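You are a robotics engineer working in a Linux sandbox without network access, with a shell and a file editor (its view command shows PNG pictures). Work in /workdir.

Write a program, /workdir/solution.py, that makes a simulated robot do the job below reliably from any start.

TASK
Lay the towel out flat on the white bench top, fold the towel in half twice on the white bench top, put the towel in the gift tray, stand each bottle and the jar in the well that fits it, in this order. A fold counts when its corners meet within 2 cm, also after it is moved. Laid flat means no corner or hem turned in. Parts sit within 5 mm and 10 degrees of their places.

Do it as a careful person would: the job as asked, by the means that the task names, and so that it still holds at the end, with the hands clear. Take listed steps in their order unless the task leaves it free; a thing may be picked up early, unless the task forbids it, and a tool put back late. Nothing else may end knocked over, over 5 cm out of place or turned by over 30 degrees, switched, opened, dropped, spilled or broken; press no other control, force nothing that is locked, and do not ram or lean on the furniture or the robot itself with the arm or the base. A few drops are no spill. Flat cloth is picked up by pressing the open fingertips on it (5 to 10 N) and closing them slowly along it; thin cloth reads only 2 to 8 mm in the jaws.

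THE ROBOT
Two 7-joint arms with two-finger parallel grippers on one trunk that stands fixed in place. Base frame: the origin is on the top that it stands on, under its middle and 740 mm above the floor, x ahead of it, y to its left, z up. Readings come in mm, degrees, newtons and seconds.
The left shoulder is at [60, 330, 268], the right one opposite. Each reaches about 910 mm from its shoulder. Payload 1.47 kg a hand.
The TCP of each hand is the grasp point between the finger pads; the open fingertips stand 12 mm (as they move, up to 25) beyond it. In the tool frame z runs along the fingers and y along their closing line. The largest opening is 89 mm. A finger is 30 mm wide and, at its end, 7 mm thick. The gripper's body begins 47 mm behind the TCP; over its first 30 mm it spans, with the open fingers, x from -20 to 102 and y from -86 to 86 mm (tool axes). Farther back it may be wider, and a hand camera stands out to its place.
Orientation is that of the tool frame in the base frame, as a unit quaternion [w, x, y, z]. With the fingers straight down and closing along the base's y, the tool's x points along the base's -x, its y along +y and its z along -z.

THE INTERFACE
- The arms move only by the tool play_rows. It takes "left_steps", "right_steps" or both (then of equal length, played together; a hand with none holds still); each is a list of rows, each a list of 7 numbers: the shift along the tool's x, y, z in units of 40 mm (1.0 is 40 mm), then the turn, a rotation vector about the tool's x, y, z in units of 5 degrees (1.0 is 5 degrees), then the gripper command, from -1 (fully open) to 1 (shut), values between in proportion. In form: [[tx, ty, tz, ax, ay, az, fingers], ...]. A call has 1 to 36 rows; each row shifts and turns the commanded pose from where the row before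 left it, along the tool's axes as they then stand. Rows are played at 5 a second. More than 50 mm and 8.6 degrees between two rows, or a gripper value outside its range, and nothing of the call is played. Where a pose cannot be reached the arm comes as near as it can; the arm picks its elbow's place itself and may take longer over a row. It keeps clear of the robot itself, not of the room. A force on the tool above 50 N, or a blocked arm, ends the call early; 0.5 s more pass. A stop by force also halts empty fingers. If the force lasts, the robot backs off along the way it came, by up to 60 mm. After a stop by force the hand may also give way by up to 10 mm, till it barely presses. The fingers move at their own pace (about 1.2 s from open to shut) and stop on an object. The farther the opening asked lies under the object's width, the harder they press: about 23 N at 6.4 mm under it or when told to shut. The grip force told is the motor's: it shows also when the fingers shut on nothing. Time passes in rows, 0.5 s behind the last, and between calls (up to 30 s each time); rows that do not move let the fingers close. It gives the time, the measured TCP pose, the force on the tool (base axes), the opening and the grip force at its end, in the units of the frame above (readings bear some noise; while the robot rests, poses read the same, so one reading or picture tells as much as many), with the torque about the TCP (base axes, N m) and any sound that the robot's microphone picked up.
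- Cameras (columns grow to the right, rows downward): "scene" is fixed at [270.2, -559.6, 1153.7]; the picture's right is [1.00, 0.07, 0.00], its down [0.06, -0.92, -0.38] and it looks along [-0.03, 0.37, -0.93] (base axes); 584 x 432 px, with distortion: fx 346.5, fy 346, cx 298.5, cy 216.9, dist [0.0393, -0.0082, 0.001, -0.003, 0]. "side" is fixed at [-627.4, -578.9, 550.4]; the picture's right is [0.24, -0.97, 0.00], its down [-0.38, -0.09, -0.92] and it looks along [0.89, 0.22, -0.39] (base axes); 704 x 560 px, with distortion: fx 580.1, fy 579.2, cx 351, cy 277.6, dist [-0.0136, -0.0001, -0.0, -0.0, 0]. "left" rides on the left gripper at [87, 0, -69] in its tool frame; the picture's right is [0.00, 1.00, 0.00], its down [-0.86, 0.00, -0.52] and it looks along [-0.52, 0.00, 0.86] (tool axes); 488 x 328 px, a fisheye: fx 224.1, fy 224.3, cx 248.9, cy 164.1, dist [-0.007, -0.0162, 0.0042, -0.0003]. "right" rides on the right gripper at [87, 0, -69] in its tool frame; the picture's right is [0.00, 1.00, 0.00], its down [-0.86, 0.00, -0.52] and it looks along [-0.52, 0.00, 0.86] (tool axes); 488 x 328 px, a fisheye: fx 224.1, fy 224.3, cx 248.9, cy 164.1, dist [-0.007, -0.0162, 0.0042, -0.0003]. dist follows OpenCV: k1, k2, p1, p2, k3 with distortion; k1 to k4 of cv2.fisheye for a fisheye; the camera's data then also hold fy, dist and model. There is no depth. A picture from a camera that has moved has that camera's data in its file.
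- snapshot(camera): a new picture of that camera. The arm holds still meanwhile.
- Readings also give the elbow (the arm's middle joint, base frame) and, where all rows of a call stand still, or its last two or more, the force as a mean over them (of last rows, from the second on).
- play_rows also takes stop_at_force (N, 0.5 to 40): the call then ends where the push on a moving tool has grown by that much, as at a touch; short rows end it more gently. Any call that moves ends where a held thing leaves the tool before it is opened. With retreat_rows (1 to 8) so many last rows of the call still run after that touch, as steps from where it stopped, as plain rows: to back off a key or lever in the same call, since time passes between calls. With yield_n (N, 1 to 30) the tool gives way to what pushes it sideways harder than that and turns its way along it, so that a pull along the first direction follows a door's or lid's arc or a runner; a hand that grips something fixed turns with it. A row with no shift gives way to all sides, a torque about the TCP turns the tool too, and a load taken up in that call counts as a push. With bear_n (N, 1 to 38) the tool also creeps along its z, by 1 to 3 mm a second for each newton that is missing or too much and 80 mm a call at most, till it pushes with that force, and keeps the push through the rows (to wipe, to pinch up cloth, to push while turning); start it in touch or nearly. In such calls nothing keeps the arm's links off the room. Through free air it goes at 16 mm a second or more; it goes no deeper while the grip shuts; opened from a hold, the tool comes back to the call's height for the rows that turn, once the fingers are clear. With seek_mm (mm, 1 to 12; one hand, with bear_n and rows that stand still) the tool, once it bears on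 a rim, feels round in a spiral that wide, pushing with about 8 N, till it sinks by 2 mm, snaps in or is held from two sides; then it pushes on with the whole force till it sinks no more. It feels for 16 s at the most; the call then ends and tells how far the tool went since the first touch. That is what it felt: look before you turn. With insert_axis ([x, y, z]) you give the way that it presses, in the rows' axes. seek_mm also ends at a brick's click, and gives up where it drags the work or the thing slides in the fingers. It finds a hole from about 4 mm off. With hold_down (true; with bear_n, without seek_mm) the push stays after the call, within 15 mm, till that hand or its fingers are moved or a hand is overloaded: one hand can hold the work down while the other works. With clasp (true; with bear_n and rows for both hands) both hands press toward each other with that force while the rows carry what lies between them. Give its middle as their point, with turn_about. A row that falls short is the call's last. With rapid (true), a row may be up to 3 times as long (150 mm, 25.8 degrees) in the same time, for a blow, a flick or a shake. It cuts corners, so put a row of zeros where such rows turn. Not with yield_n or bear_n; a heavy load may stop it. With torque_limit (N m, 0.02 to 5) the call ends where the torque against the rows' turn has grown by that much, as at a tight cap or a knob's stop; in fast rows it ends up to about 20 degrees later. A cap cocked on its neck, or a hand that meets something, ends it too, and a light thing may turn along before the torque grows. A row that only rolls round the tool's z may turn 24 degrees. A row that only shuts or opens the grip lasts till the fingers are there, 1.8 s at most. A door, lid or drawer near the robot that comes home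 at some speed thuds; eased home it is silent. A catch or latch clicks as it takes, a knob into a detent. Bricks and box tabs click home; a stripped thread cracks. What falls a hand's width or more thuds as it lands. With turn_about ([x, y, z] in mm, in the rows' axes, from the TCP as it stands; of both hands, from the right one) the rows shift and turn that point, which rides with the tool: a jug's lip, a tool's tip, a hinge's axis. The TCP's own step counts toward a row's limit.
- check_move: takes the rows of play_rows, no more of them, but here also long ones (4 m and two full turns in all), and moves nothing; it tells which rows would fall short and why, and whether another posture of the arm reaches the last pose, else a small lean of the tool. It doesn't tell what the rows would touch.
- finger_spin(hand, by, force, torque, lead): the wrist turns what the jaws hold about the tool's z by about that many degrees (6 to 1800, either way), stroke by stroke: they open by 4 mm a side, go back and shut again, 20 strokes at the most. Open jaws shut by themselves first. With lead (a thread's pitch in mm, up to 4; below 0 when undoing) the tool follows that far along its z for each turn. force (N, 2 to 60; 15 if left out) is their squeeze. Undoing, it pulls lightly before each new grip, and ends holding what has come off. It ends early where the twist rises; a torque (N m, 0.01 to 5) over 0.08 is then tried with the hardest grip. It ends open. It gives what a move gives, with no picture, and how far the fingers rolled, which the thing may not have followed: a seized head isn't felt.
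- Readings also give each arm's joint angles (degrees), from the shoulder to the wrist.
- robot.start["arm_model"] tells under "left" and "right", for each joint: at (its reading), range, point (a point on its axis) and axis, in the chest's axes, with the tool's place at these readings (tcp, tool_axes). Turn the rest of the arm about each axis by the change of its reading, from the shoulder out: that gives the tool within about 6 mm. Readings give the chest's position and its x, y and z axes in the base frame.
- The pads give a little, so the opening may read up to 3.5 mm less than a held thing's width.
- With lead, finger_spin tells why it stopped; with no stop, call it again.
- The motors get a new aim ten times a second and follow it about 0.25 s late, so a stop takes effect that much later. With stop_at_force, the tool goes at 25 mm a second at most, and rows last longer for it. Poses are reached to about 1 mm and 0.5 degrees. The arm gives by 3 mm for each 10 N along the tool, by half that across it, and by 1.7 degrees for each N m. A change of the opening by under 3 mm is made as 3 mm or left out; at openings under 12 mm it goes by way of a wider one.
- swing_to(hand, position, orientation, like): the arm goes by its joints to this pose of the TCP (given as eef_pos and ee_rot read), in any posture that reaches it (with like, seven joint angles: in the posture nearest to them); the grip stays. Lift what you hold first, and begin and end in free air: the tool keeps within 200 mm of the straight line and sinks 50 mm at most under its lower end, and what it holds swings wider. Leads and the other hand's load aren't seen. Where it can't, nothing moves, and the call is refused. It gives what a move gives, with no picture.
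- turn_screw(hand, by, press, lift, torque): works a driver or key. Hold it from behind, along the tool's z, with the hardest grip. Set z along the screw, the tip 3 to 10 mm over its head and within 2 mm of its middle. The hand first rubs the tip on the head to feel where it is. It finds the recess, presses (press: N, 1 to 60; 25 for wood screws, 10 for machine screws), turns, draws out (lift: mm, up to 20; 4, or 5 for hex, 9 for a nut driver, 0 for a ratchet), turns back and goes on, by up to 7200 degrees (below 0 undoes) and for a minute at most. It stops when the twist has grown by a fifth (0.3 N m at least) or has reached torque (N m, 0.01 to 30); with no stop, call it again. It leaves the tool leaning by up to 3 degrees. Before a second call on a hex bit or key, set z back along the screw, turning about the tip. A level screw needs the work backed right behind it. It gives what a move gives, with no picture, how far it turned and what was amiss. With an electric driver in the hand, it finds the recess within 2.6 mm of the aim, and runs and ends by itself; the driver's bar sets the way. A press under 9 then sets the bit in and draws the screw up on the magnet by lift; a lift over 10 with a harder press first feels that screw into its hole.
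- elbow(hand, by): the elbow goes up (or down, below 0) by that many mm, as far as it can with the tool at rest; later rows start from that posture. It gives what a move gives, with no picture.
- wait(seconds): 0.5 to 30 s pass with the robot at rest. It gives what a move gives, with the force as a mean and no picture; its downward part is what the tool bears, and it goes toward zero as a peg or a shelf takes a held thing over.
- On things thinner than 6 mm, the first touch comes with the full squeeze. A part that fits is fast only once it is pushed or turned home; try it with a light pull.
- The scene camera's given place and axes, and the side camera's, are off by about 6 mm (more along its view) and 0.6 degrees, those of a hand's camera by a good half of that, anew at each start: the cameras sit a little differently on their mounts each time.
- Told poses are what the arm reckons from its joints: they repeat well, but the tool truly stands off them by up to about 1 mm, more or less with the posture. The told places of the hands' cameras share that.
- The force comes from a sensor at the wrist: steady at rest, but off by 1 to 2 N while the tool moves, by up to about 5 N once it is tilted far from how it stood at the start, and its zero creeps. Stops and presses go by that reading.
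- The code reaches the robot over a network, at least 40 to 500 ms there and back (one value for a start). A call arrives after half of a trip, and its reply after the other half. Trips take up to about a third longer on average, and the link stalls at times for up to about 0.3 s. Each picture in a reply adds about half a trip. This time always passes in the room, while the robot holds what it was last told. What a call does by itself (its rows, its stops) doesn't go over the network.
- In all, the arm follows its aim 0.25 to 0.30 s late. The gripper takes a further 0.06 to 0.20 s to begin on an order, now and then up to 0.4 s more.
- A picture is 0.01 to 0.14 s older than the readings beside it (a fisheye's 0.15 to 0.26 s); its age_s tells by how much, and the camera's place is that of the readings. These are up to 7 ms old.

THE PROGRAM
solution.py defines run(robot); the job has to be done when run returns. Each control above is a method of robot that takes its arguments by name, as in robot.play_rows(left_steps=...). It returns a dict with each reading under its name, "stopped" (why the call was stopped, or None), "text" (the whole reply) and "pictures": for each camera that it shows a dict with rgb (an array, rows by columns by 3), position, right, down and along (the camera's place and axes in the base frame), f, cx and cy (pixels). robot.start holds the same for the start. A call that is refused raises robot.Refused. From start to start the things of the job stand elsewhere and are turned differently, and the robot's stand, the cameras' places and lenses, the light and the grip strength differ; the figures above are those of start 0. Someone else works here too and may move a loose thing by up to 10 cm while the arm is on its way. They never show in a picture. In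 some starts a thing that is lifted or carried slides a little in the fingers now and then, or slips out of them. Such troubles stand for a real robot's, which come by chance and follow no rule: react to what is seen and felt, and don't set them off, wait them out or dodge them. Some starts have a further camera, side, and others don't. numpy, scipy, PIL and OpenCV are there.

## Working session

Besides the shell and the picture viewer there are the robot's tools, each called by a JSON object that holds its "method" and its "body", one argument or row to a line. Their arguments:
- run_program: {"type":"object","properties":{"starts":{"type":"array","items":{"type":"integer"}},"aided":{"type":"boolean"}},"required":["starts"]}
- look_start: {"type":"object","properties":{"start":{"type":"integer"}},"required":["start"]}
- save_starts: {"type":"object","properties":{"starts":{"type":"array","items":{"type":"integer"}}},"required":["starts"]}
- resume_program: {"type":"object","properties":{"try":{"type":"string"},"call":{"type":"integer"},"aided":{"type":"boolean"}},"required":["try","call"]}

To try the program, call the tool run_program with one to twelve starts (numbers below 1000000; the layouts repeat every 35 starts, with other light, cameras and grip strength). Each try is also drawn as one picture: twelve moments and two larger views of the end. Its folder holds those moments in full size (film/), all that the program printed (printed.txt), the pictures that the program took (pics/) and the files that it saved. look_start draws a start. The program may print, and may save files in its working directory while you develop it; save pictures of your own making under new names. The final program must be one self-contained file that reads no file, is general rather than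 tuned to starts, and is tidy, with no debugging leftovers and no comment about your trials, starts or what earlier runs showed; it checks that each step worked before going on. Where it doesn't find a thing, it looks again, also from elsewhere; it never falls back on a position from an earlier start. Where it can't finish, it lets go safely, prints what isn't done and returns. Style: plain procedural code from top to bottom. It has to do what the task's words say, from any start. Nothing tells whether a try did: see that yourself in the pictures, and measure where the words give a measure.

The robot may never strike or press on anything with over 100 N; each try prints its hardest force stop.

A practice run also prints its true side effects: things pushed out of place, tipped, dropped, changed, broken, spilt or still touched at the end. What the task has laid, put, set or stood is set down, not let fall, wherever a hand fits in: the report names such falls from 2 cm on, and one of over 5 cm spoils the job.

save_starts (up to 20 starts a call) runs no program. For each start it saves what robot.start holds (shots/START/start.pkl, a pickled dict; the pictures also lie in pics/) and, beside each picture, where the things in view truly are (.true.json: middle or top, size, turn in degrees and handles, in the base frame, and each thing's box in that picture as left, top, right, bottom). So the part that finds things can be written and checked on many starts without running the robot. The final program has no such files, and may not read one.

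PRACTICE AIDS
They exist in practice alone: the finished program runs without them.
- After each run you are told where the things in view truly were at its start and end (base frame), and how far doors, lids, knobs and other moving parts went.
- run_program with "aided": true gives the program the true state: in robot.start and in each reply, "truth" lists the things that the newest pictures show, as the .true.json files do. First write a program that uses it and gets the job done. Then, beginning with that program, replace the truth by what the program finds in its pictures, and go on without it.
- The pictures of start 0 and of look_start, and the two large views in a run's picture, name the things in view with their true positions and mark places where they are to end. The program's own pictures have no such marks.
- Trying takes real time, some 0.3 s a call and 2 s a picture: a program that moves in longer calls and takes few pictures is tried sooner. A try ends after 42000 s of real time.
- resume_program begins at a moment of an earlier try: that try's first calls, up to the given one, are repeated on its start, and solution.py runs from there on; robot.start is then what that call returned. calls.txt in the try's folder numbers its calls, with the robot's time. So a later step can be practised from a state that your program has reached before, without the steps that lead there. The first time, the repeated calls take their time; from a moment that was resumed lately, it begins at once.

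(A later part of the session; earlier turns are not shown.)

```bash
cd /workdir && cat src/p2_vision.py src/p3_towel_vision.py src/p4_things.py
```

```text
# ---------------------------------------------------------------- pictures

def camera_axes(pic):
    return np.column_stack([pic["right"], pic["down"], pic["along"]])


def remounted(pic, offset):
    """A picture whose camera is shifted and turned by an offset, given along and about its own axes."""
    axes = camera_axes(pic)
    right, down, along = (axes @ Rotation.from_rotvec(offset[3:], degrees=True).as_matrix()).T
    return {**pic, "position": pic["position"] + axes @ offset[:3], "right": right, "down": down, "along": along}


def picture(camera):
    pic = known["robot"].snapshot(camera=camera)["pictures"][camera]
    return remounted(pic, known["mount"].get(camera, np.zeros(6)))


def project(pic, points):
    d = np.asarray(points, float) - pic["position"]
    x, y, z, k = d @ pic["right"], d @ pic["down"], d @ pic["along"], pic["dist"]
    if pic["model"] == "fisheye":
        r = np.hypot(x, y) + 1e-9
        theta = np.arctan2(r, z)
        t2 = np.minimum(theta, 1.5) ** 2
        scale = theta * (1 + t2 * (k[0] + t2 * (k[1] + t2 * (k[2] + t2 * k[3])))) / r
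        u, v = x * scale, y * scale
    else:
        x, y = (np.clip(c / np.maximum(z, 1e-3), -1.4, 1.4) for c in (x, y))
        r2 = x * x + y * y
        scale = 1 + r2 * (k[0] + r2 * (k[1] + r2 * k[4]))
        u = x * scale + 2 * k[2] * x * y + k[3] * (r2 + 2 * x * x)
        v = y * scale + k[2] * (r2 + 2 * y * y) + 2 * k[3] * x * y
    return np.stack([u * pic["f"] + pic["cx"], v * pic["fy"] + pic["cy"]], -1)


def sample(pic, image, points, z):
    """The values that an image of this camera shows at points (rows by columns by 2) of a level plane."""
    uv = project(pic, np.concatenate([points, np.full(points.shape[:-1] + (1,), z)], -1)).astype(np.float32)
    return cv2.remap(image, uv[..., 0], uv[..., 1], cv2.INTER_LINEAR)


def grid(centre, half, mm):
    ticks = np.arange(-half, half + mm / 2, mm)
    return np.stack(np.meshgrid(centre[0] + ticks, centre[1] + ticks), -1)


def unhidden(pic):
    """1 where a picture shows the room, 0 on a fisheye's dark rim and on the hand's own open fingers."""
    v, u = np.indices(pic["rgb"].shape[:2])
    seen = (u > 1) & (v > 1) & (u < u.max() - 1) & (v < v.max() - 1)
    if pic["model"] == "fisheye":
        x, y = (u - pic["cx"]) / pic["f"], (v - pic["cy"]) / pic["f"]
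        seen &= (np.hypot(x, y) < 1.0) & ((y < 0.09) | ((abs(x) < 0.25) & (y < 0.48)))
    return seen.astype(np.float32)


def balanced(pic):
    """The picture's colours, scaled so that the white bench reads 1."""
    rgb = pic["rgb"].astype(np.float32)
    pixels = rgb[unhidden(pic) > 0][::5]
    pale = pixels[np.ptp(pixels, axis=1) < 0.25 * pixels.max(1)]
    light = pale.sum(1)
    return rgb / np.median(pale[light >= np.percentile(light, 50)], axis=0)


def view_pose(hand, point, height, yaw):
    """The pose that holds the camera over a point, with that point in the middle of the picture's free part."""
    p = pose(point, height, unwound(hand, point, yaw), 15)
    p[:3] -= tool_axes(p[3:]) @ CAMERA_ON_TOOL
    return p


def look_down(point, height, yaws, hands=HANDS):
    """Take a picture from above a point, with the hand and the yaw that get there best. Returns hand and picture."""
    options = []
    for hand, yaw, back in itertools.product(hands, yaws, (0, 50, 100, 150)):
        over = point + back * unit(np.array([380.0, 0.0]) - point)
        goal = view_pose(hand, over, height, yaw)
        margin = way_margin({hand: [goal]})
        now = pose_of(hand)
        effort = np.linalg.norm(goal[:2] - now[:2]) / 5 + abs(goal[3] - now[3])
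        options.append((20 * min(margin, 10) - 4 * back - effort, hand, goal))
    _, hand, goal = max(options, key=lambda option: option[0])
    travel({hand: goal}, {hand: WIDEST})
    pic = picture(hand)
    for arm in HANDS:
        unwind(arm)
    return hand, pic


# ---------------------------------------------------------------- seeing the towel

def resampled(contour):
    """A closed contour with one point a millimetre, running counter-clockwise."""
    if cv2.contourArea(contour.astype(np.float32), True) < 0:
        contour = contour[::-1]
    closed = np.vstack([contour, contour[:1]])
    run = np.concatenate([[0], np.cumsum(np.linalg.norm(np.diff(closed, axis=0), axis=1))])
    at = np.arange(0, run[-1], 1.0)
    return np.column_stack([np.interp(at, run, closed[:, 0]), np.interp(at, run, closed[:, 1])])


def towel_in(pic, centre, half=380, z=3.0, mm=1.0):
    """The towel's outline on a level plane, or None where the picture does not show it."""
    points = grid(centre, half, mm)
    top = sample(pic, balanced(pic), points, z)
    seen = sample(pic, unhidden(pic), points, z) > 0.99
    red, green, blue = np.moveaxis(cv2.GaussianBlur(top, (0, 0), 1.0), -1, 0)
    pink = (red + blue) / 2 - green
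    sure = (pink > 0.2 * (red + green + blue + 0.2) / 3) & (red > blue) & (blue > 0.9 * green) & seen
    count, labels, stats, _ = cv2.connectedComponentsWithStats(sure.astype(np.uint8))
    if count < 2 or stats[1:, cv2.CC_STAT_AREA].max() * mm * mm < 3000:
        return None
    sure = (labels == 1 + stats[1:, cv2.CC_STAT_AREA].argmax()).astype(np.uint8)
    inner = cv2.erode(sure, np.ones((7, 7), np.uint8)).astype(np.float32)
    weight = cv2.GaussianBlur(inner, (0, 0), 6)
    level = cv2.GaussianBlur(pink * inner, (0, 0), 6) / np.maximum(weight, 1e-4)
    mask = ((pink > level / 2) & (weight > 0.003) & seen | (inner > 0)).astype(np.uint8)
    contour = max(cv2.findContours(mask, cv2.RETR_EXTERNAL, cv2.CHAIN_APPROX_NONE)[0], key=cv2.contourArea)[:, 0]
    open_view = cv2.erode(seen.astype(np.uint8), np.ones((7, 7), np.uint8), borderValue=0)
    outline = resampled(points[0, 0] + mm * contour.astype(float))
    return {"outline": outline, "area": cv2.contourArea(outline.astype(np.float32)), "picture": pic,
            "centre": points[mask > 0].mean(0), "whole": open_view[contour[:, 1], contour[:, 0]].all()}


def fitted_line(points):
    middle = points.mean(0)
    way = np.linalg.svd(points - middle, full_matrices=False)[2][0]
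    return middle, way * np.sign(way @ (points[-1] - points[0]))


def crossing(line_a, line_b):
    (p, u), (q, v) = line_a, line_b
    return p + u * np.linalg.lstsq(np.column_stack([u, -v]), q - p, rcond=None)[0][0]


def straight_run(outline, start, sense):
    """How far the outline runs straight on from a corner, and its direction there."""
    length = 20
    for longer in range(30, min(len(outline) // 2, 520), 10):
        points = outline[(start + sense * np.arange(5, longer)) % len(outline)]
        middle, way = fitted_line(points)
        if abs((points - middle) @ [-way[1], way[0]]).max() > 1.5 + 0.015 * longer:
            break
        length = longer
    return length, fitted_line(outline[(start + sense * np.arange(5, min(length, 50))) % len(outline)]), \
        outline[(start + sense * length) % len(outline)]


def shadow_beside(pic, grey, tip, way, outward, length):
    """How much darker the bench is just outside an edge than farther off: a crease throws a shadow, a hem hardly."""
    along = tip + np.arange(8, min(length, 50), 3)[:, None] * way
    profile = np.median(sample(pic, grey, along[:, None] + np.arange(5, 24, 2)[:, None] * outward, 0.0), axis=0)
    return max(0.0, 1 - profile[:2].mean() / max(profile[3:].max(), 1e-3))


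def corners_of(towel):
    """The outline's pointed places, each with how much it looks like one of the towel's own corners (0 to 1)."""
    outline, pic = towel["outline"], towel["picture"]
    grey = balanced(pic)[..., 1].copy()
    ahead, behind = np.roll(outline, -16, 0) - outline, outline - np.roll(outline, 16, 0)
    bend = wrap(np.degrees(np.arctan2(ahead[:, 1], ahead[:, 0]) - np.arctan2(behind[:, 1], behind[:, 0])))
    peaks = (bend > 35) & (bend >= np.max([np.roll(bend, k) for k in range(-14, 15)], axis=0))
    corners = []
    for i in np.nonzero(peaks)[0]:
        runs = [straight_run(outline, i, sense) for sense in (1, -1)]
        ways = [line[1] for _, line, _ in runs]
        angle = wrap(heading(ways[1]) - heading(ways[0]))
        if not 0 < angle < 150:
            continue
        tip = crossing(runs[0][1], runs[1][1])
        blunt = np.linalg.norm(outline - tip, axis=1).min()
        if blunt > 7:
            tip = outline[i]
        shadow = max(shadow_beside(pic, grey, tip, way, direction(heading(way) - 90 * sense), run[0])
                     for way, run, sense in zip(ways, runs, (1, -1)))
        shortest = min(run[0] for run in runs)
        likeness = np.exp(-((angle - 90) / 22) ** 2 - (max(shadow - 0.1, 0) / 0.08) ** 2 - (max(blunt - 3, 0) / 4) ** 2) \
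            * min(1.0, 0.4 + shortest / 80)
        corners.append({"tip": tip, "inward": heading(ways[0] + ways[1]), "angle": angle, "shadow": shadow,
                        "likeness": likeness, "edges": [(run[0], unit(run[2] - tip)) for run in runs]})
    return corners


def long_axis(outline):
    (_, _), (width, height), angle = cv2.minAreaRect(outline.astype(np.float32))
    return angle if width > height else angle + 90


def search_towel():
    """A rough outline of the towel, from the fixed camera or else from the hands'."""
    middle = known["bench"][:2]
    towel = towel_in(picture("scene"), middle, 760, mm=2.0)
    if towel is None:
        travel({})
        towel = towel_in(picture("scene"), middle, 760, mm=2.0)
    for y in (0, 300, -300):
        if towel is None:
            towel = towel_in(look_down(np.array([350.0, y]), 520, (0,))[1], middle, 760, mm=2.0)
    if towel is None:
        raise Trouble("the towel is not to be seen")
    return towel


def look_at_towel(centre=None, axis=90.0, height=490):
    """The towel's whole outline, seen from right above it."""
    towel = None
    for _ in range(4):
        if centre is None:
            rough = search_towel()
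            centre, axis = rough["centre"], long_axis(rough["outline"])
        hand, pic = look_down(centre, height, (axis + 90, axis - 90))
        towel = towel_in(pic, centre)
        if towel is not None and towel["whole"]:
            break
        centre, axis = (None, axis) if towel is None else (towel["centre"], long_axis(towel["outline"]))
        height += 25
    if towel is None:
        raise Trouble("the towel is not to be seen")
    return {**towel, "hand": hand}


# ---------------------------------------------------------------- seeing the tray and the containers

def tint(pic, colour):
    """For each pixel, how much it has of a colour: 0 for none, about 1 for the full colour."""
    red, green, blue = np.moveaxis(balanced(pic), -1, 0)
    amount = {"wood": 6 * np.minimum(red - green, green - blue), "teal": 4.5 * (np.minimum(green, blue) - red),
              "purple": 6 * np.minimum(blue - red, 3 * (red - green))}[colour]
    return np.maximum(amount, 0) * unhidden(pic)


def contrast(plane, mm, shape, frame, band):
    """For each point of a plane, how much higher the values are just inside a shape round it than just outside."""
    offsets = grid([0, 0], mm * np.ceil((np.hypot(*shape[:2]) / 2 + np.hypot(*frame[:2]) + band) / mm), mm)
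    beyond = [abs(c) - side / 2 + shape[2] for c, side in zip(to_frame(frame, offsets), shape)]
    distance = np.hypot(*np.maximum(beyond, 0)) + np.minimum(np.maximum(*beyond), 0) - shape[2]
    inside, outside = (abs(distance - sense * band / 2) < band / 2 for sense in (-1, 1))
    return cv2.filter2D(plane, -1, inside / inside.sum() - outside / outside.sum())


def spot(plane, points, shape, angles, band):
    """Where a shape stands out most among the values at a grid of points: its contrast and its frame."""
    responses = np.array([contrast(plane, points[0, 1, 0] - points[0, 0, 0], shape, [0, 0, angle], band) for angle in angles])
    turn, *peak = np.unravel_index(responses.argmax(), responses.shape)
    return responses.max(), np.array([*points[tuple(peak)], angles[turn]])


def fit_rim(pic, image, shape, frame, top, foot, reaches):
    """Fit a shape to the rim where an image falls off outward. Returns its frame, the share that fits and its growth.

    The rim is seen at the height top, except where the shape's side faces the camera: there it is seen at foot.
    """
    ways = direction(np.arange(2.5, 360, 5)).T
    rim = resampled(np.sign(ways) * (np.array(shape[:2]) / 2 - shape[2]) + shape[2] * ways)
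    slope = np.roll(rim, -1, 0) - np.roll(rim, 1, 0)
    outward = np.degrees(np.arctan2(-slope[:, 0], slope[:, 1]))
    frame, growth = np.array(frame, float), 0.0
    for reach in reaches:
        normals, spokes = direction(outward + frame[2]).T, to_base([0, 0, frame[2]], *rim.T)
        points = frame[:2] + spokes + growth * normals
        z = np.where(((pic["position"][:2] - points) * normals).sum(1) > 0, foot, top)[:, None, None]
        ticks = np.arange(-reach - 2, reach + 2.1, 0.25)
        lines = points[:, None] + ticks[:, None] * normals[:, None]
        fall = -np.gradient(cv2.GaussianBlur(sample(pic, image, lines, z), (0, 0), 3, sigmaY=1), axis=1)[:, 8:-8]
        offsets = ticks[8:-8][fall.argmax(1)]
        usable = (fall.max(1) > 0.006) & (sample(pic, unhidden(pic), lines, z).min(1) > 0.99)
        lever = np.radians(spokes[:, 0] * normals[:, 1] - spokes[:, 1] * normals[:, 0])
        effect = np.column_stack([normals, lever, np.ones(len(rim))])
        weights = usable * 1.0
        for width in (4, 2, 1, 0.7, 0.7):
            change = np.linalg.solve((effect.T * weights) @ effect + 0.02 * np.eye(4), (effect.T * weights) @ offsets)
            weights = usable / (1 + ((offsets - effect @ change) / width) ** 2) ** 2
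        frame, growth = frame + change[:3], growth + change[3]
    return frame, (weights > 0.1).mean(), growth


def tray_in(pic, near, half):
    """The tray's frame, pointing away from the robot, as a picture shows it, or None."""
    wood, points = tint(pic, "wood"), grid(near, half, 5)
    plane = sample(pic, np.minimum(2 * wood, 1), points, TRAY_HEIGHT)
    clarity, frame = spot(plane, points, TRAY_SHAPE, range(-90, 90, 3), 20)
    if clarity < 0.4:
        return None
    if pic["model"] != "fisheye":
        return frame
    frame, share, growth = fit_rim(pic, wood, TRAY_SHAPE, frame, TRAY_HEIGHT, 0, (10, 3))
    return frame if share > 0.4 and abs(growth) < 6 else None


def follow_tray(pic):
    """Note a small shift of the tray that a picture shows; after a greater one, measure the tray anew."""
    frame, share, _ = fit_rim(pic, tint(pic, "wood"), TRAY_SHAPE, known["tray"], TRAY_HEIGHT, 0, (10, 3))
    if share > 0.3 and (abs(frame - known["tray"]) < [5, 5, 1.5]).all():
        known["tray"] = frame
    else:
        look_at_tray()


def well_in(pic, name):
    """The frame of the well that fits a container, as a picture shows it, or None."""
    dark = -2 * balanced(pic)[..., 0]
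    points = grid(to_base(known["tray"], WELLS_ALONG, 0), 105, 0.75)
    shape = np.add(CONTAINERS[name]["body"], [WELL_PLAY, WELL_PLAY, WELL_PLAY / 2])
    frame = spot(sample(pic, dark, points, TRAY_HEIGHT), points, shape, [known["tray"][2] + 90], 2.0)[1]
    frame, share, growth = fit_rim(pic, dark, shape, frame, TRAY_HEIGHT, TRAY_HEIGHT, (2.5, 1.5))
    return np.array([*frame[:2], known["tray"][2] + 90]) if share > 0.7 and abs(growth) < 1.8 else None


def cap_colour(pic, name, points, z):
    """How much a picture has of a container's cap's colour at points of a level plane over the bench (0 to 1)."""
    along, across = to_frame(known["bench"], points)
    over_bench = (abs(along) < BENCH_SIZE[0] / 2 + 30) & (abs(across) < BENCH_SIZE[1] / 2 + 30)
    return sample(pic, np.minimum(2 * tint(pic, CONTAINERS[name]["colour"]), 1), points, z) * over_bench


def cap_in(pic, name, near, half, floor=0.0, rough=False):
    """The frame of a container that stands on the bench, or at the height floor, as a picture shows its cap, or None."""
    kind, points = CONTAINERS[name], grid(near, half, 2)
    top, foot = floor + kind["height"], floor + kind["height"] - kind["skirt"]
    angles = [0] if is_round(name) else range(0, 180, 15)
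    clarity, frame = spot(cap_colour(pic, name, points, (top + foot) / 2), points, kind["cap"], angles, 10)
    if clarity < 0.4 or rough:
        return frame if clarity >= 0.4 else None
    frame, share, growth = fit_rim(pic, tint(pic, kind["colour"]), kind["cap"], frame, top, foot, (6, 3, 2))
    _, green, blue = sample(pic, balanced(pic), grid(frame, 7, 1), top).mean((0, 1))
    pale_label = kind["colour"] == "purple" and green > 0.7 * blue
    return frame if share > 0.6 and abs(growth) < 2.5 and not pale_label else None


def lying_in(pic, name, near, half, floor=0.0):
    """The frame, pointing to the cap, and the width of a container that a picture shows on its side, or (None, 0)."""
    kind, mm = CONTAINERS[name], 2.0 if half < 250 else 4.0
    points, z = grid(near, half, mm), floor + kind["body"][1] / 2
    caps, bodies = cap_colour(pic, name, points, z), sample(pic, balanced(pic) @ np.float32(kind["shade"]), points, z)
    length, best = kind["height"] - kind["skirt"], (0.28, None, 0)
    for side, angle in itertools.product((0,) if is_round(name) else (0, 1), range(0, 360, 10)):
        cap = contrast(caps, mm, (kind["skirt"], kind["cap"][side], 1), [*length / 2 * direction(angle), angle], 6)
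        body = contrast(bodies, mm, (length, kind["body"][side], 1), [*-kind["skirt"] / 2 * direction(angle), angle], 6)
        response = np.sqrt(np.maximum(cap, 0) * np.maximum(body, 0))
        if response.max() > best[0]:
            best = response.max(), np.array([*points.reshape(-1, 2)[response.argmax()], angle]), kind["body"][side]
    return best[1:]


def is_round(name):
    return CONTAINERS[name]["body"][0] == CONTAINERS[name]["body"][1]


def look_at_tray():
    """Measure the tray from above, after finding it again if it is not where it was."""
    for attempt in range(4):
        pic = look_down(to_base(known["tray"], 20, 0), 340, known["tray"][2] + np.array([90, -90]), ["right"])[1]
        frame = tray_in(pic, known["tray"][:2], 330)
        if frame is not None:
            known["tray"] = frame
            return pic
        travel({})
        known["tray"] = search_tray()
    raise Trouble("the tray is not to be seen")


def search_tray():
    """The tray's rough frame, from the fixed camera or else from the right hand's."""
    frame = tray_in(picture("scene"), (400, -300), 700)
    for turn in (0, 40, -40):
        if frame is None:
            point = SHOULDER["right"][:2] + 300 * direction(turn)
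            travel({"right": view_pose("right", point, 480, turn)}, height=300)
            frame = tray_in(picture("right"), point, 500)
        if frame is None:
            frame = tray_in(picture("scene"), (400, -300), 700)
    if frame is None:
        raise Trouble("the tray is not to be seen")
    return frame


def calibrate_right_camera():
    """Find how the right camera sits on its mount: the offset with which all views put the wells at the same places.

    Returns these places.
    """
    def places(offset):
        found = []
        for pic, wells in views:
            true = remounted(pic, offset)
            rays = (wells - pic["position"]) @ camera_axes(pic) @ camera_axes(true).T
            found.append(true["position"] + rays * (TRAY_HEIGHT - true["position"][2]) / rays[:, 2:])
        return np.array(found)

    def disagreement(offset):
        spread = places(offset) - places(offset).mean(0)
        return np.concatenate([spread.ravel() / 0.3, offset / ([3.5] * 3 + [0.4] * 3)])

    for _ in range(3):
        views = []
        for along, height, turn in (0, 380, 90), (-140, 235, 90), (0, 235, 90), (0, 235, 0), (0, 235, -90), (-140, 235, -90):
            point = to_base(known["tray"], WELLS_ALONG + along, 0)
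            pic = look_down(point, height, [known["tray"][2] + turn], ["right"])[1]
            wells = [well_in(pic, name) for name in CONTAINERS]
            if all(well is not None for well in wells):
                views.append((pic, np.array([[*well[:2], TRAY_HEIGHT] for well in wells])))
        fit = least_squares(disagreement, np.zeros(6)) if len(views) > 3 else None
        if fit and abs(fit.fun).max() < 6:
            known["mount"]["right"] = fit.x
            return places(fit.x).mean(0)
        look_at_tray()
    raise Trouble("the wells are not to be seen")


def note_bench():
    known["bench"] = np.array([*to_base(known["tray"], *BENCH_FROM_TRAY), known["tray"][2]])
    known["places"].clear()


def survey():
    """Find the tray, its wells and the bench on which it stands square."""
    known["tray"] = search_tray()
    note_bench()
    look_at_tray()
    wells = calibrate_right_camera()
    look_at_tray()
    note_bench()
    known["wells"] = {name: to_frame(known["tray"], well) for name, well in zip(CONTAINERS, wells)}
    return True
```

```bash
cd /workdir && cat src/p5_flatten.py
```

```text
# ---------------------------------------------------------------- laying the towel flat

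TOUCH_Z = 28.0      # height of the TCP when the shut fingertips rest on one layer of cloth
TIP_INSET = 16.0    # how far inside a corner the middle of the jaws is set
PINCH_GAP = 46.0


def bench_margin(points, nearer=0):
    """How far these points are inside the free part of the bench: left of the tray, away from the columns and the mast."""
    along, across = to_frame(known["bench"], points)
    posts = [(SHOULDER["left"][:2], 200), (SHOULDER["right"][:2], 200), (np.zeros(2), 150)]
    return min((BENCH_SIZE[0] / 2 - abs(along)).min(), (BENCH_SIZE[1] / 2 - abs(across)).min(),
               (to_frame(known["tray"], points)[1] - TRAY_SIDE).min(),
               *(np.linalg.norm(points - post, axis=-1).min() - room + nearer for post, room in posts))


def outline_of(frame, width, depth):
    """The corners of a cloth in a frame: far left, far right, near left, near right."""
    return to_base(frame, np.array([1, 1, -1, -1]) * depth / 2, np.array([1, -1, 1, -1]) * width / 2)


def place_for(width, depth):
    """A frame for a cloth of this size, with room round it and each half within one hand's reach."""
    if (width, depth) not in known["places"]:
        best = (-np.inf, None)
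        for x, y, angle in itertools.product(range(340, 501, 20), range(-100, 301, 20), range(-45, 46, 15)):
            frame = np.array([x, y, angle], float)
            corners = outline_of(frame, width, depth)
            margin = bench_margin(corners) - 20
            for hand, own in (("left", corners[0::2]), ("right", corners[1::2])):
                radii = np.linalg.norm(own - SHOULDER[hand][:2], axis=1)
                margin = min(margin, 690 - radii.max())
            margin = min(margin, BACK_WALL - 65 - to_frame(known["bench"], corners)[0].max())
            score = min(margin, 40) - 0.3 * abs(angle - known["bench"][2]) - 0.05 * np.hypot(x - 410, y)
            best = max(best, (score, frame), key=lambda entry: entry[0])
        known["places"][width, depth] = best[1]
    return known["places"][width, depth]


def pinch(grips, gap=PINCH_GAP, force=7):
    """Press the open fingertips on the cloth at these poses and close them slowly. True if each hand has cloth."""
    travel({hand: at_height(p, 130) for hand, p in grips.items()}, {hand: gap for hand in grips}, 130)
    go({hand: [at_height(p, 60)] for hand, p in grips.items()})
    move({hand: [p] for hand, p in grips.items()}, step=14)
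    openings = np.concatenate([np.full(4, gap), np.linspace(gap, 0, 10), np.zeros(2)])
    for _ in range(3):
        stopped = play({hand: np.tile(pose_of(hand), (len(openings), 1)) for hand in grips},
                       {hand: openings for hand in grips}, bear_n=force)
        if not let_slip(stopped):
            break
        openings = np.concatenate([np.linspace(max(gap_of(hand) for hand in grips), 0, 8), np.zeros(2)])
    go({hand: [at_height(pose_of(hand), pose_of(hand)[2] + 25)] for hand in grips})
    return holding(grips)


def holding(hands):
    return all(gap_of(hand) > 1.2 for hand in hands)


def let_go(hands, gap=PINCH_GAP):
    """Open the fingers where they are and lift them clear."""
    set_fingers({hand: gap for hand in hands}, 4)
    go({hand: [at_height(pose_of(hand), pose_of(hand)[2] + 30), at_height(pose_of(hand), 150)] for hand in hands})


def put_down(hands):
    """Lower whatever cloth the hands still have onto the bench and let it go."""
    if any(holding([hand]) for hand in hands):
        go({hand: [at_height(pose_of(hand), 100)] for hand in hands})
        move({hand: [at_height(pose_of(hand), TOUCH_Z + 8)] for hand in hands}, step=12, stop_at_force=5)
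    let_go(hands)


def tip_grips(hand, corner):
    """The two poses that take a corner with one finger on the bench before its tip and one on the cloth."""
    point = corner["tip"] + TIP_INSET * direction(corner["inward"])
    return [pose(point, TOUCH_Z + 5, unwound(hand, point, corner["inward"] + turn)) for turn in (90, -90)]


def grip_margin(hand, grip):
    over_tray = to_frame(known["tray"], grip)[1] - TRAY_SIDE - 30
    return min(way_margin({hand: [grip, at_height(grip, 130)]}), over_tray)


def slant(depth, lead):
    """(distance left to go, height) along the way down that draws a hanging cloth of this depth out on the bench.

    The way is longer by lead and flat where the cloth first touches down, which keeps its lower end from turning under.
    """
    low, left = TOUCH_Z + 5, min(lead, 0.45 * lead)
    return [(depth + 10 + lead, depth + 40), (depth + 10 + left, depth + 14), (depth - 40 + left, depth - 16),
            (0.65 * (depth + min(lead, 0)), low + 0.62 * depth), (25, low + 12), (0, low)]


def drawing_way(hand, turn):
    """The worth of the best way down for a hand that draws the hanging towel out, its yaw turned so from the cloth."""
    if (hand, turn) not in known["places"]:
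        plans, usual = [], place_for(540, 200)
        for slew, shift, end in itertools.product((0, -20, 20, -40), (0, -40, -80), (310, 270, 230, 190)):
            frame = np.array([*to_base(usual, shift, SIDE[hand] * (270 - end)), usual[2] + slew])
            for lead in (110, 55, 0, -60) if bench_margin(outline_of(frame, 540, 120)) > 0 else ():
                line = [(to_base(frame, 0, SIDE[hand] * (back - 270)), z) for back, z in slant(TOWEL_DIAGONAL + 10, lead)]
                way = [pose(point, z, unwound(hand, line[-1][0], frame[2] + 90 * SIDE[hand] + turn)) for point, z in line]
                margin = min(way_margin({hand: way}), bench_margin(line[0][0]) - 30)
                plans.append((10 * min(margin, 5) + lead / 2 - abs(end - 270) / 2 + shift / 4 - abs(slew), way))
                if margin > 5:
                    break
        known["places"][hand, turn] = max(plans, key=lambda plan: plan[0])
    return known["places"][hand, turn]


def plan_one_hand(corner):
    """The best way for one hand to hang the towel from this corner and draw it out across the bench."""
    plans = []
    for hand in HANDS:
        for grip, turn in zip(tip_grips(hand, corner), (90, -90)):
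            worth, down = drawing_way(hand, turn)
            way = [at_height(grip, 200), *down]
            margin = min(grip_margin(hand, grip), way_margin({hand: way}), bench_margin(down[0][:2]) - 30)
            plans.append((10 * min(margin, 5) + worth - abs(down[0][3] - grip[3]) / 10, margin, hand, grip, way))
    return max(plans, key=lambda plan: plan[0])[1:]


def spread_with_one_hand(hand, grip, way):
    """Hang the towel from one point and draw it out. Returns where it lies then, if it was held to the end."""
    if not pinch({hand: grip}):
        return let_go([hand])
    go({hand: way[:2]})
    shake = [at_height(way[1], way[1][2] - drop) for drop in (45, 90, 45, 0, 45, 90, 45, 0, 0, 0, 0)]
    go({hand: shake}, step=49)
    go({hand: way[2:]}, step=35)
    kept = holding([hand])
    let_go([hand])
    if kept:
        drawn = way[-1][:2] - way[1][:2]
        return {"centre": way[-1][:2] - 230 * unit(drawn), "axis": heading(drawn), "held": [way[-1][:2]], "span": 0}


def side_by_side(frame, along, span, z, yaws):
    """Poses of both hands, span apart across a frame."""
    return {hand: pose(to_base(frame, along, SIDE[hand] * span / 2), z, frame[2] + yaws[hand]) for hand in HANDS}


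def joined(steps):
    return {hand: [step[hand] for step in steps] for hand in steps[0]}


def laying_way(frame, span, depth, trail, yaws, lead):
    """Both hands come down at a slant, so that the hanging cloth is drawn out toward the side trail of them."""
    return joined([side_by_side(frame, trail * (back + 11 - depth / 2), span, z, yaws) for back, z in slant(depth, lead)])


def plan_laying(start, span, size, trail, yaws):
    """The frame and the way that lay a cloth of this size (width, depth), which hangs across the frame start."""
    best, usual = (-np.inf,), place_for(*size)
    for side, slew, shift, aside in itertools.product((trail, -trail), (0, -15), range(-100, 81, 20), (0, -40, 40)):
        frame = np.array([*to_base(usual, shift, aside), usual[2] + slew])
        corners = outline_of(frame, *size)
        place = 10 * min(bench_margin(corners, 45) - 15, 0) + min(bench_margin(corners), 25) / 2 \
            - np.hypot(shift, aside) / 4 + 2 * slew + 150 * (side == trail)
        for lead in 90, 60, 45, 30, 15, 0, -30, -60, -120:
            worth = place + np.interp(lead, (-120, 15, 60, 90), (-400, 0, 70, 85))
            if worth > best[0]:
                way = laying_way(frame, span, size[1], side, yaws, lead)
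                best = max(best, (worth + 40 * min(way_margin(way), 0), frame, way), key=lambda plan: plan[0])
    _, frame, way = best
    top = (way["left"][0] + way["right"][0]) / 2
    over = joined([side_by_side(step, 0, span, top[2], yaws) for step in np.linspace(start, [*top[:2], frame[2]], 5)[1:]])
    return frame, over, way


def aloft():
    """The frame across which two hands hold the towel up to pull it taut."""
    frame = place_for(TOWEL_LONG, TOWEL_SHORT)
    return np.array([*to_base(frame, -100, 0), frame[2]])


def plan_two_hands(a, b):
    """The best way for two hands to take these corners and hold them up side by side, or None."""
    frame, plans = place_for(TOWEL_LONG, TOWEL_SHORT), []
    for corners in ({"left": a, "right": b}, {"left": b, "right": a}):
        line = heading(corners["left"]["tip"] - corners["right"]["tip"])
        if abs(wrap(line - 90)) > 105:
            continue
        turn = wrap(frame[2] + 90 - line)
        leans = {hand: wrap(corners[hand]["inward"] - line - 90 - 90 * SIDE[hand]) for hand in HANDS}
        for pair in itertools.product(*(tip_grips(hand, corners[hand]) for hand in HANDS)):
            grips = dict(zip(HANDS, pair))
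            span = np.linalg.norm(pair[0][:2] - pair[1][:2])
            middle = (pair[0][:2] + pair[1][:2]) / 2
            yaws = {hand: grips[hand][3] + turn - frame[2] + np.clip(leans[hand], -45, 45) - leans[hand]
                    for hand in HANDS}
            steps = []
            for part in (0.25, 0.5, 0.75, 1):
                here = np.array([*(middle + part * (aloft()[:2] - middle)), line - 90 + part * turn])
                steps.append(side_by_side(here, 0, span - 10, 30 + 460 * min(1, 0.15 + part), yaws))
                for hand in HANDS:
                    steps[-1][hand][3] = grips[hand][3] + part * (frame[2] + yaws[hand] - grips[hand][3])
            lift, taut = joined(steps), side_by_side(aloft(), 0, 420, 490, yaws)
            laid = max(way_margin(laying_way(frame, 410, TOWEL_SHORT, trail, yaws, 0)) for trail in (1, -1))
            margin = min(way_margin({hand: [grips[hand], *lift[hand], taut[hand]] for hand in HANDS}), laid + 60,
                         *(grip_margin(hand, grips[hand]) for hand in HANDS))
            trail = 1 if leans["left"] > leans["right"] else -1
            plans.append((min(margin, 25) + min(laid, 25) - abs(turn) / 20, margin, grips, lift, yaws, trail))
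    best = max(plans, key=lambda plan: plan[0], default=None)
    return best[2:] if best and best[1] > 0 else None


def pull_taut(frame, z, yaws):
    """Move the hands apart until the cloth between them is taut. Returns how far apart they are then."""
    def tension():
        return (force_on("right") - force_on("left"))[:2] @ direction(frame[2] + 90) / 2

    known["reading"] = known["robot"].wait(seconds=0.5)
    slack = tension()
    for _ in range(4):
        stopped = move(joined([side_by_side(frame, 0, 505, z, yaws)]), step=10, stop_at_force=2.0)
        known["reading"] = known["robot"].wait(seconds=0.5)
        if not stopped or not holding(HANDS) or tension() - slack > 0.7:
            break
    span = np.linalg.norm(pose_of("left")[:2] - pose_of("right")[:2])
    return span - 4 - 4 * max(tension() - slack, 0)


def spread_with_two_hands(grips, lift, yaws, trail):
    """Hang the towel taut between two points and lay it down. Returns where it lies, if it was held to the end."""
    if not pinch(grips):
        return put_down(HANDS)
    go(lift)
    span = pull_taut(aloft(), lift["left"][-1][2], yaws) if holding(HANDS) else 0
    if not holding(HANDS):
        return put_down(HANDS)
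    size = (TOWEL_SHORT, TOWEL_LONG) if span < 320 else (TOWEL_LONG, TOWEL_SHORT) if span < 440 else (TOWEL_DIAGONAL, 225)
    frame, over, way = plan_laying(aloft(), span, size, trail, yaws)
    if min(way_margin(over), way_margin(way)) < -5:
        return put_down(HANDS)
    go({hand: over[hand] + way[hand][:1] * 5 for hand in HANDS}, step=30)
    go(way, step=30)
    kept = holding(HANDS)
    let_go(HANDS)
    if kept:
        return {"centre": frame[:2], "axis": frame[2] + (90 if span > 320 else 0),
                "held": [way[hand][-1][:2] for hand in HANDS], "span": span}


def edge_between(a, b):
    """'long' or 'short' if two corners look like the ends of that edge of the towel, else None."""
    gap = b["tip"] - a["tip"]
    length = np.linalg.norm(gap)
    aims = [max((way @ unit(gap) * sign, run) for run, way in corner["edges"]) for corner, sign in ((a, 1), (b, -1))]
    aligned = [cosine > 0.96 for cosine, _ in aims]
    seen = sum(run for cosine, run in aims if cosine > 0.96)
    if all(aligned) or seen > 0.55 * length:
        if TOWEL_SHORT + 35 < length < TOWEL_LONG + 25:
            return "long"
        if abs(length - TOWEL_SHORT) < 35:
            return "short"
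    return None


def ranked_pairs(corners, last):
    """Pairs of corners, the most promising first."""
    pairs = []
    for a, b in itertools.combinations(corners, 2):
        edge = edge_between(a, b)
        length = np.linalg.norm(a["tip"] - b["tip"])
        worth = {"long": 3.0, "short": 1.2, None: 0.2 if length > TOWEL_LONG + 25 else 0.5 + length / 600}[edge]
        if last and last["span"] and (a["held"] and b["held"] or edge == "short" and last["span"] < 320):
            worth *= 0.05
        elif last and last["span"] > TOWEL_LONG and not a["held"] and not b["held"]:
            worth *= 0.2
        pairs.append((worth * a["trust"] * b["trust"], a, b))
    return sorted(pairs, key=lambda pair: -pair[0])


def off_the_rim(point):
    """How far a point, in the bay or outside the tray, is from the tray's rim and its block of wells."""
    along, across = to_frame(known["tray"], point)
    inside = min(BAY_END - BAY_ALONG - abs(along - BAY_ALONG), RIM_INSIDE - abs(across))
    return max(inside, abs(along) - TRAY_SHAPE[0] / 2, abs(across) - TRAY_SIDE)


def lies_flat(towel):
    """Whether the towel lies flat on the bench, clear of the tray and with nothing turned in."""
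    tips = np.array([corner["tip"] for corner in corners_of(towel) if abs(corner["angle"] - 90) < 25], np.float32)
    if len(tips) != 4 or not towel["whole"] or min(map(off_the_rim, towel["outline"][::3])) <= 0:
        return False
    sides = np.linalg.norm(np.roll(tips, -1, 0) - tips, axis=1)
    wanted = np.roll([TOWEL_LONG, TOWEL_SHORT] * 2, int(sides[0] < sides[1]))
    astray = max(abs(cv2.pointPolygonTest(tips, tuple(point), True)) for point in towel["outline"][::5])
    return abs(sides / wanted - 1).max() < 0.05 and astray < 12 and towel["area"] > 0.95 * TOWEL_LONG * TOWEL_SHORT


def fetch(towel, attempt):
    """Lift a towel whose corners cannot be taken, as in the tray, by any part and heap it on the free bench."""
    outline, goal = towel["outline"], place_for(TOWEL_LONG, TOWEL_SHORT)
    inside = towel["centre"] + np.concatenate([part * (outline[::40] - towel["centre"]) for part in (0.3, 0.6, 0.85)])
    options = []
    for hand, point in itertools.product(HANDS, inside):
        grip = pose(point, TOUCH_Z + 15, bearing(hand, point) + wrap(37 * attempt) / 3)
        heap = to_base(goal, -40, 100 * SIDE[hand])
        way = [at_height(grip, 420), pose(heap, 420, grip[3]), pose(heap, 90, grip[3])]
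        margin = min(way_margin({hand: [grip, *way]}), off_the_rim(point) - 40)
        options.append((min(margin, 20) - np.linalg.norm(point - towel["centre"]) / 20, margin, hand, grip, way))
    _, margin, hand, grip, way = max(options, key=lambda option: option[0])
    if margin < -15:
        raise Trouble("no part of the towel is within reach")
    if pinch({hand: grip}, 56):
        go({hand: way}, step=35)
    let_go([hand])


def spread_once(towel, last, attempt):
    """Take the best two corners, or else the best one, and spread the towel from them."""
    corners = corners_of(towel)
    for corner in corners:
        corner["held"] = bool(last) and any(np.linalg.norm(corner["tip"] - p) < 50 for p in last["held"])
        corner["trust"] = max(corner["likeness"], 0.35 * (corner["held"] and corner["angle"] < 135))
    for worth, a, b in ranked_pairs(corners, last)[:6]:
        plan = plan_two_hands(a, b) if worth > 0.06 else None
        if plan:
            return spread_with_two_hands(*plan)
    for corner in corners:
        corner["worth"] = corner["likeness"] * (0.3 if corner["held"] else 1) + (150 - corner["angle"]) / 600
    middle = {"tip": towel["centre"], "inward": 37.0 * attempt, "worth": 0}
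    for corner in sorted(corners + [middle], key=lambda c: -c["worth"]):
        margin, *plan = plan_one_hand(corner)
        if margin > 0:
            return spread_with_one_hand(*plan)
    return fetch(towel, attempt)


def lay_flat():
    """Spread the towel until it lies flat where both hands can fold it. Returns the plan for that fold."""
    last = None
    for attempt in range(14):
        towel = look_at_towel(last["centre"], last["axis"]) if last else look_at_towel()
        if lies_flat(towel) and plan_first_fold(towel["outline"]):
            outline = measure_towel(towel)
            plan = None if outline is None else plan_first_fold(outline)
            if plan:
                return plan
            last = None
        else:
            last = spread_once(towel, last, attempt)
    raise Trouble("the towel would not lie flat")
```

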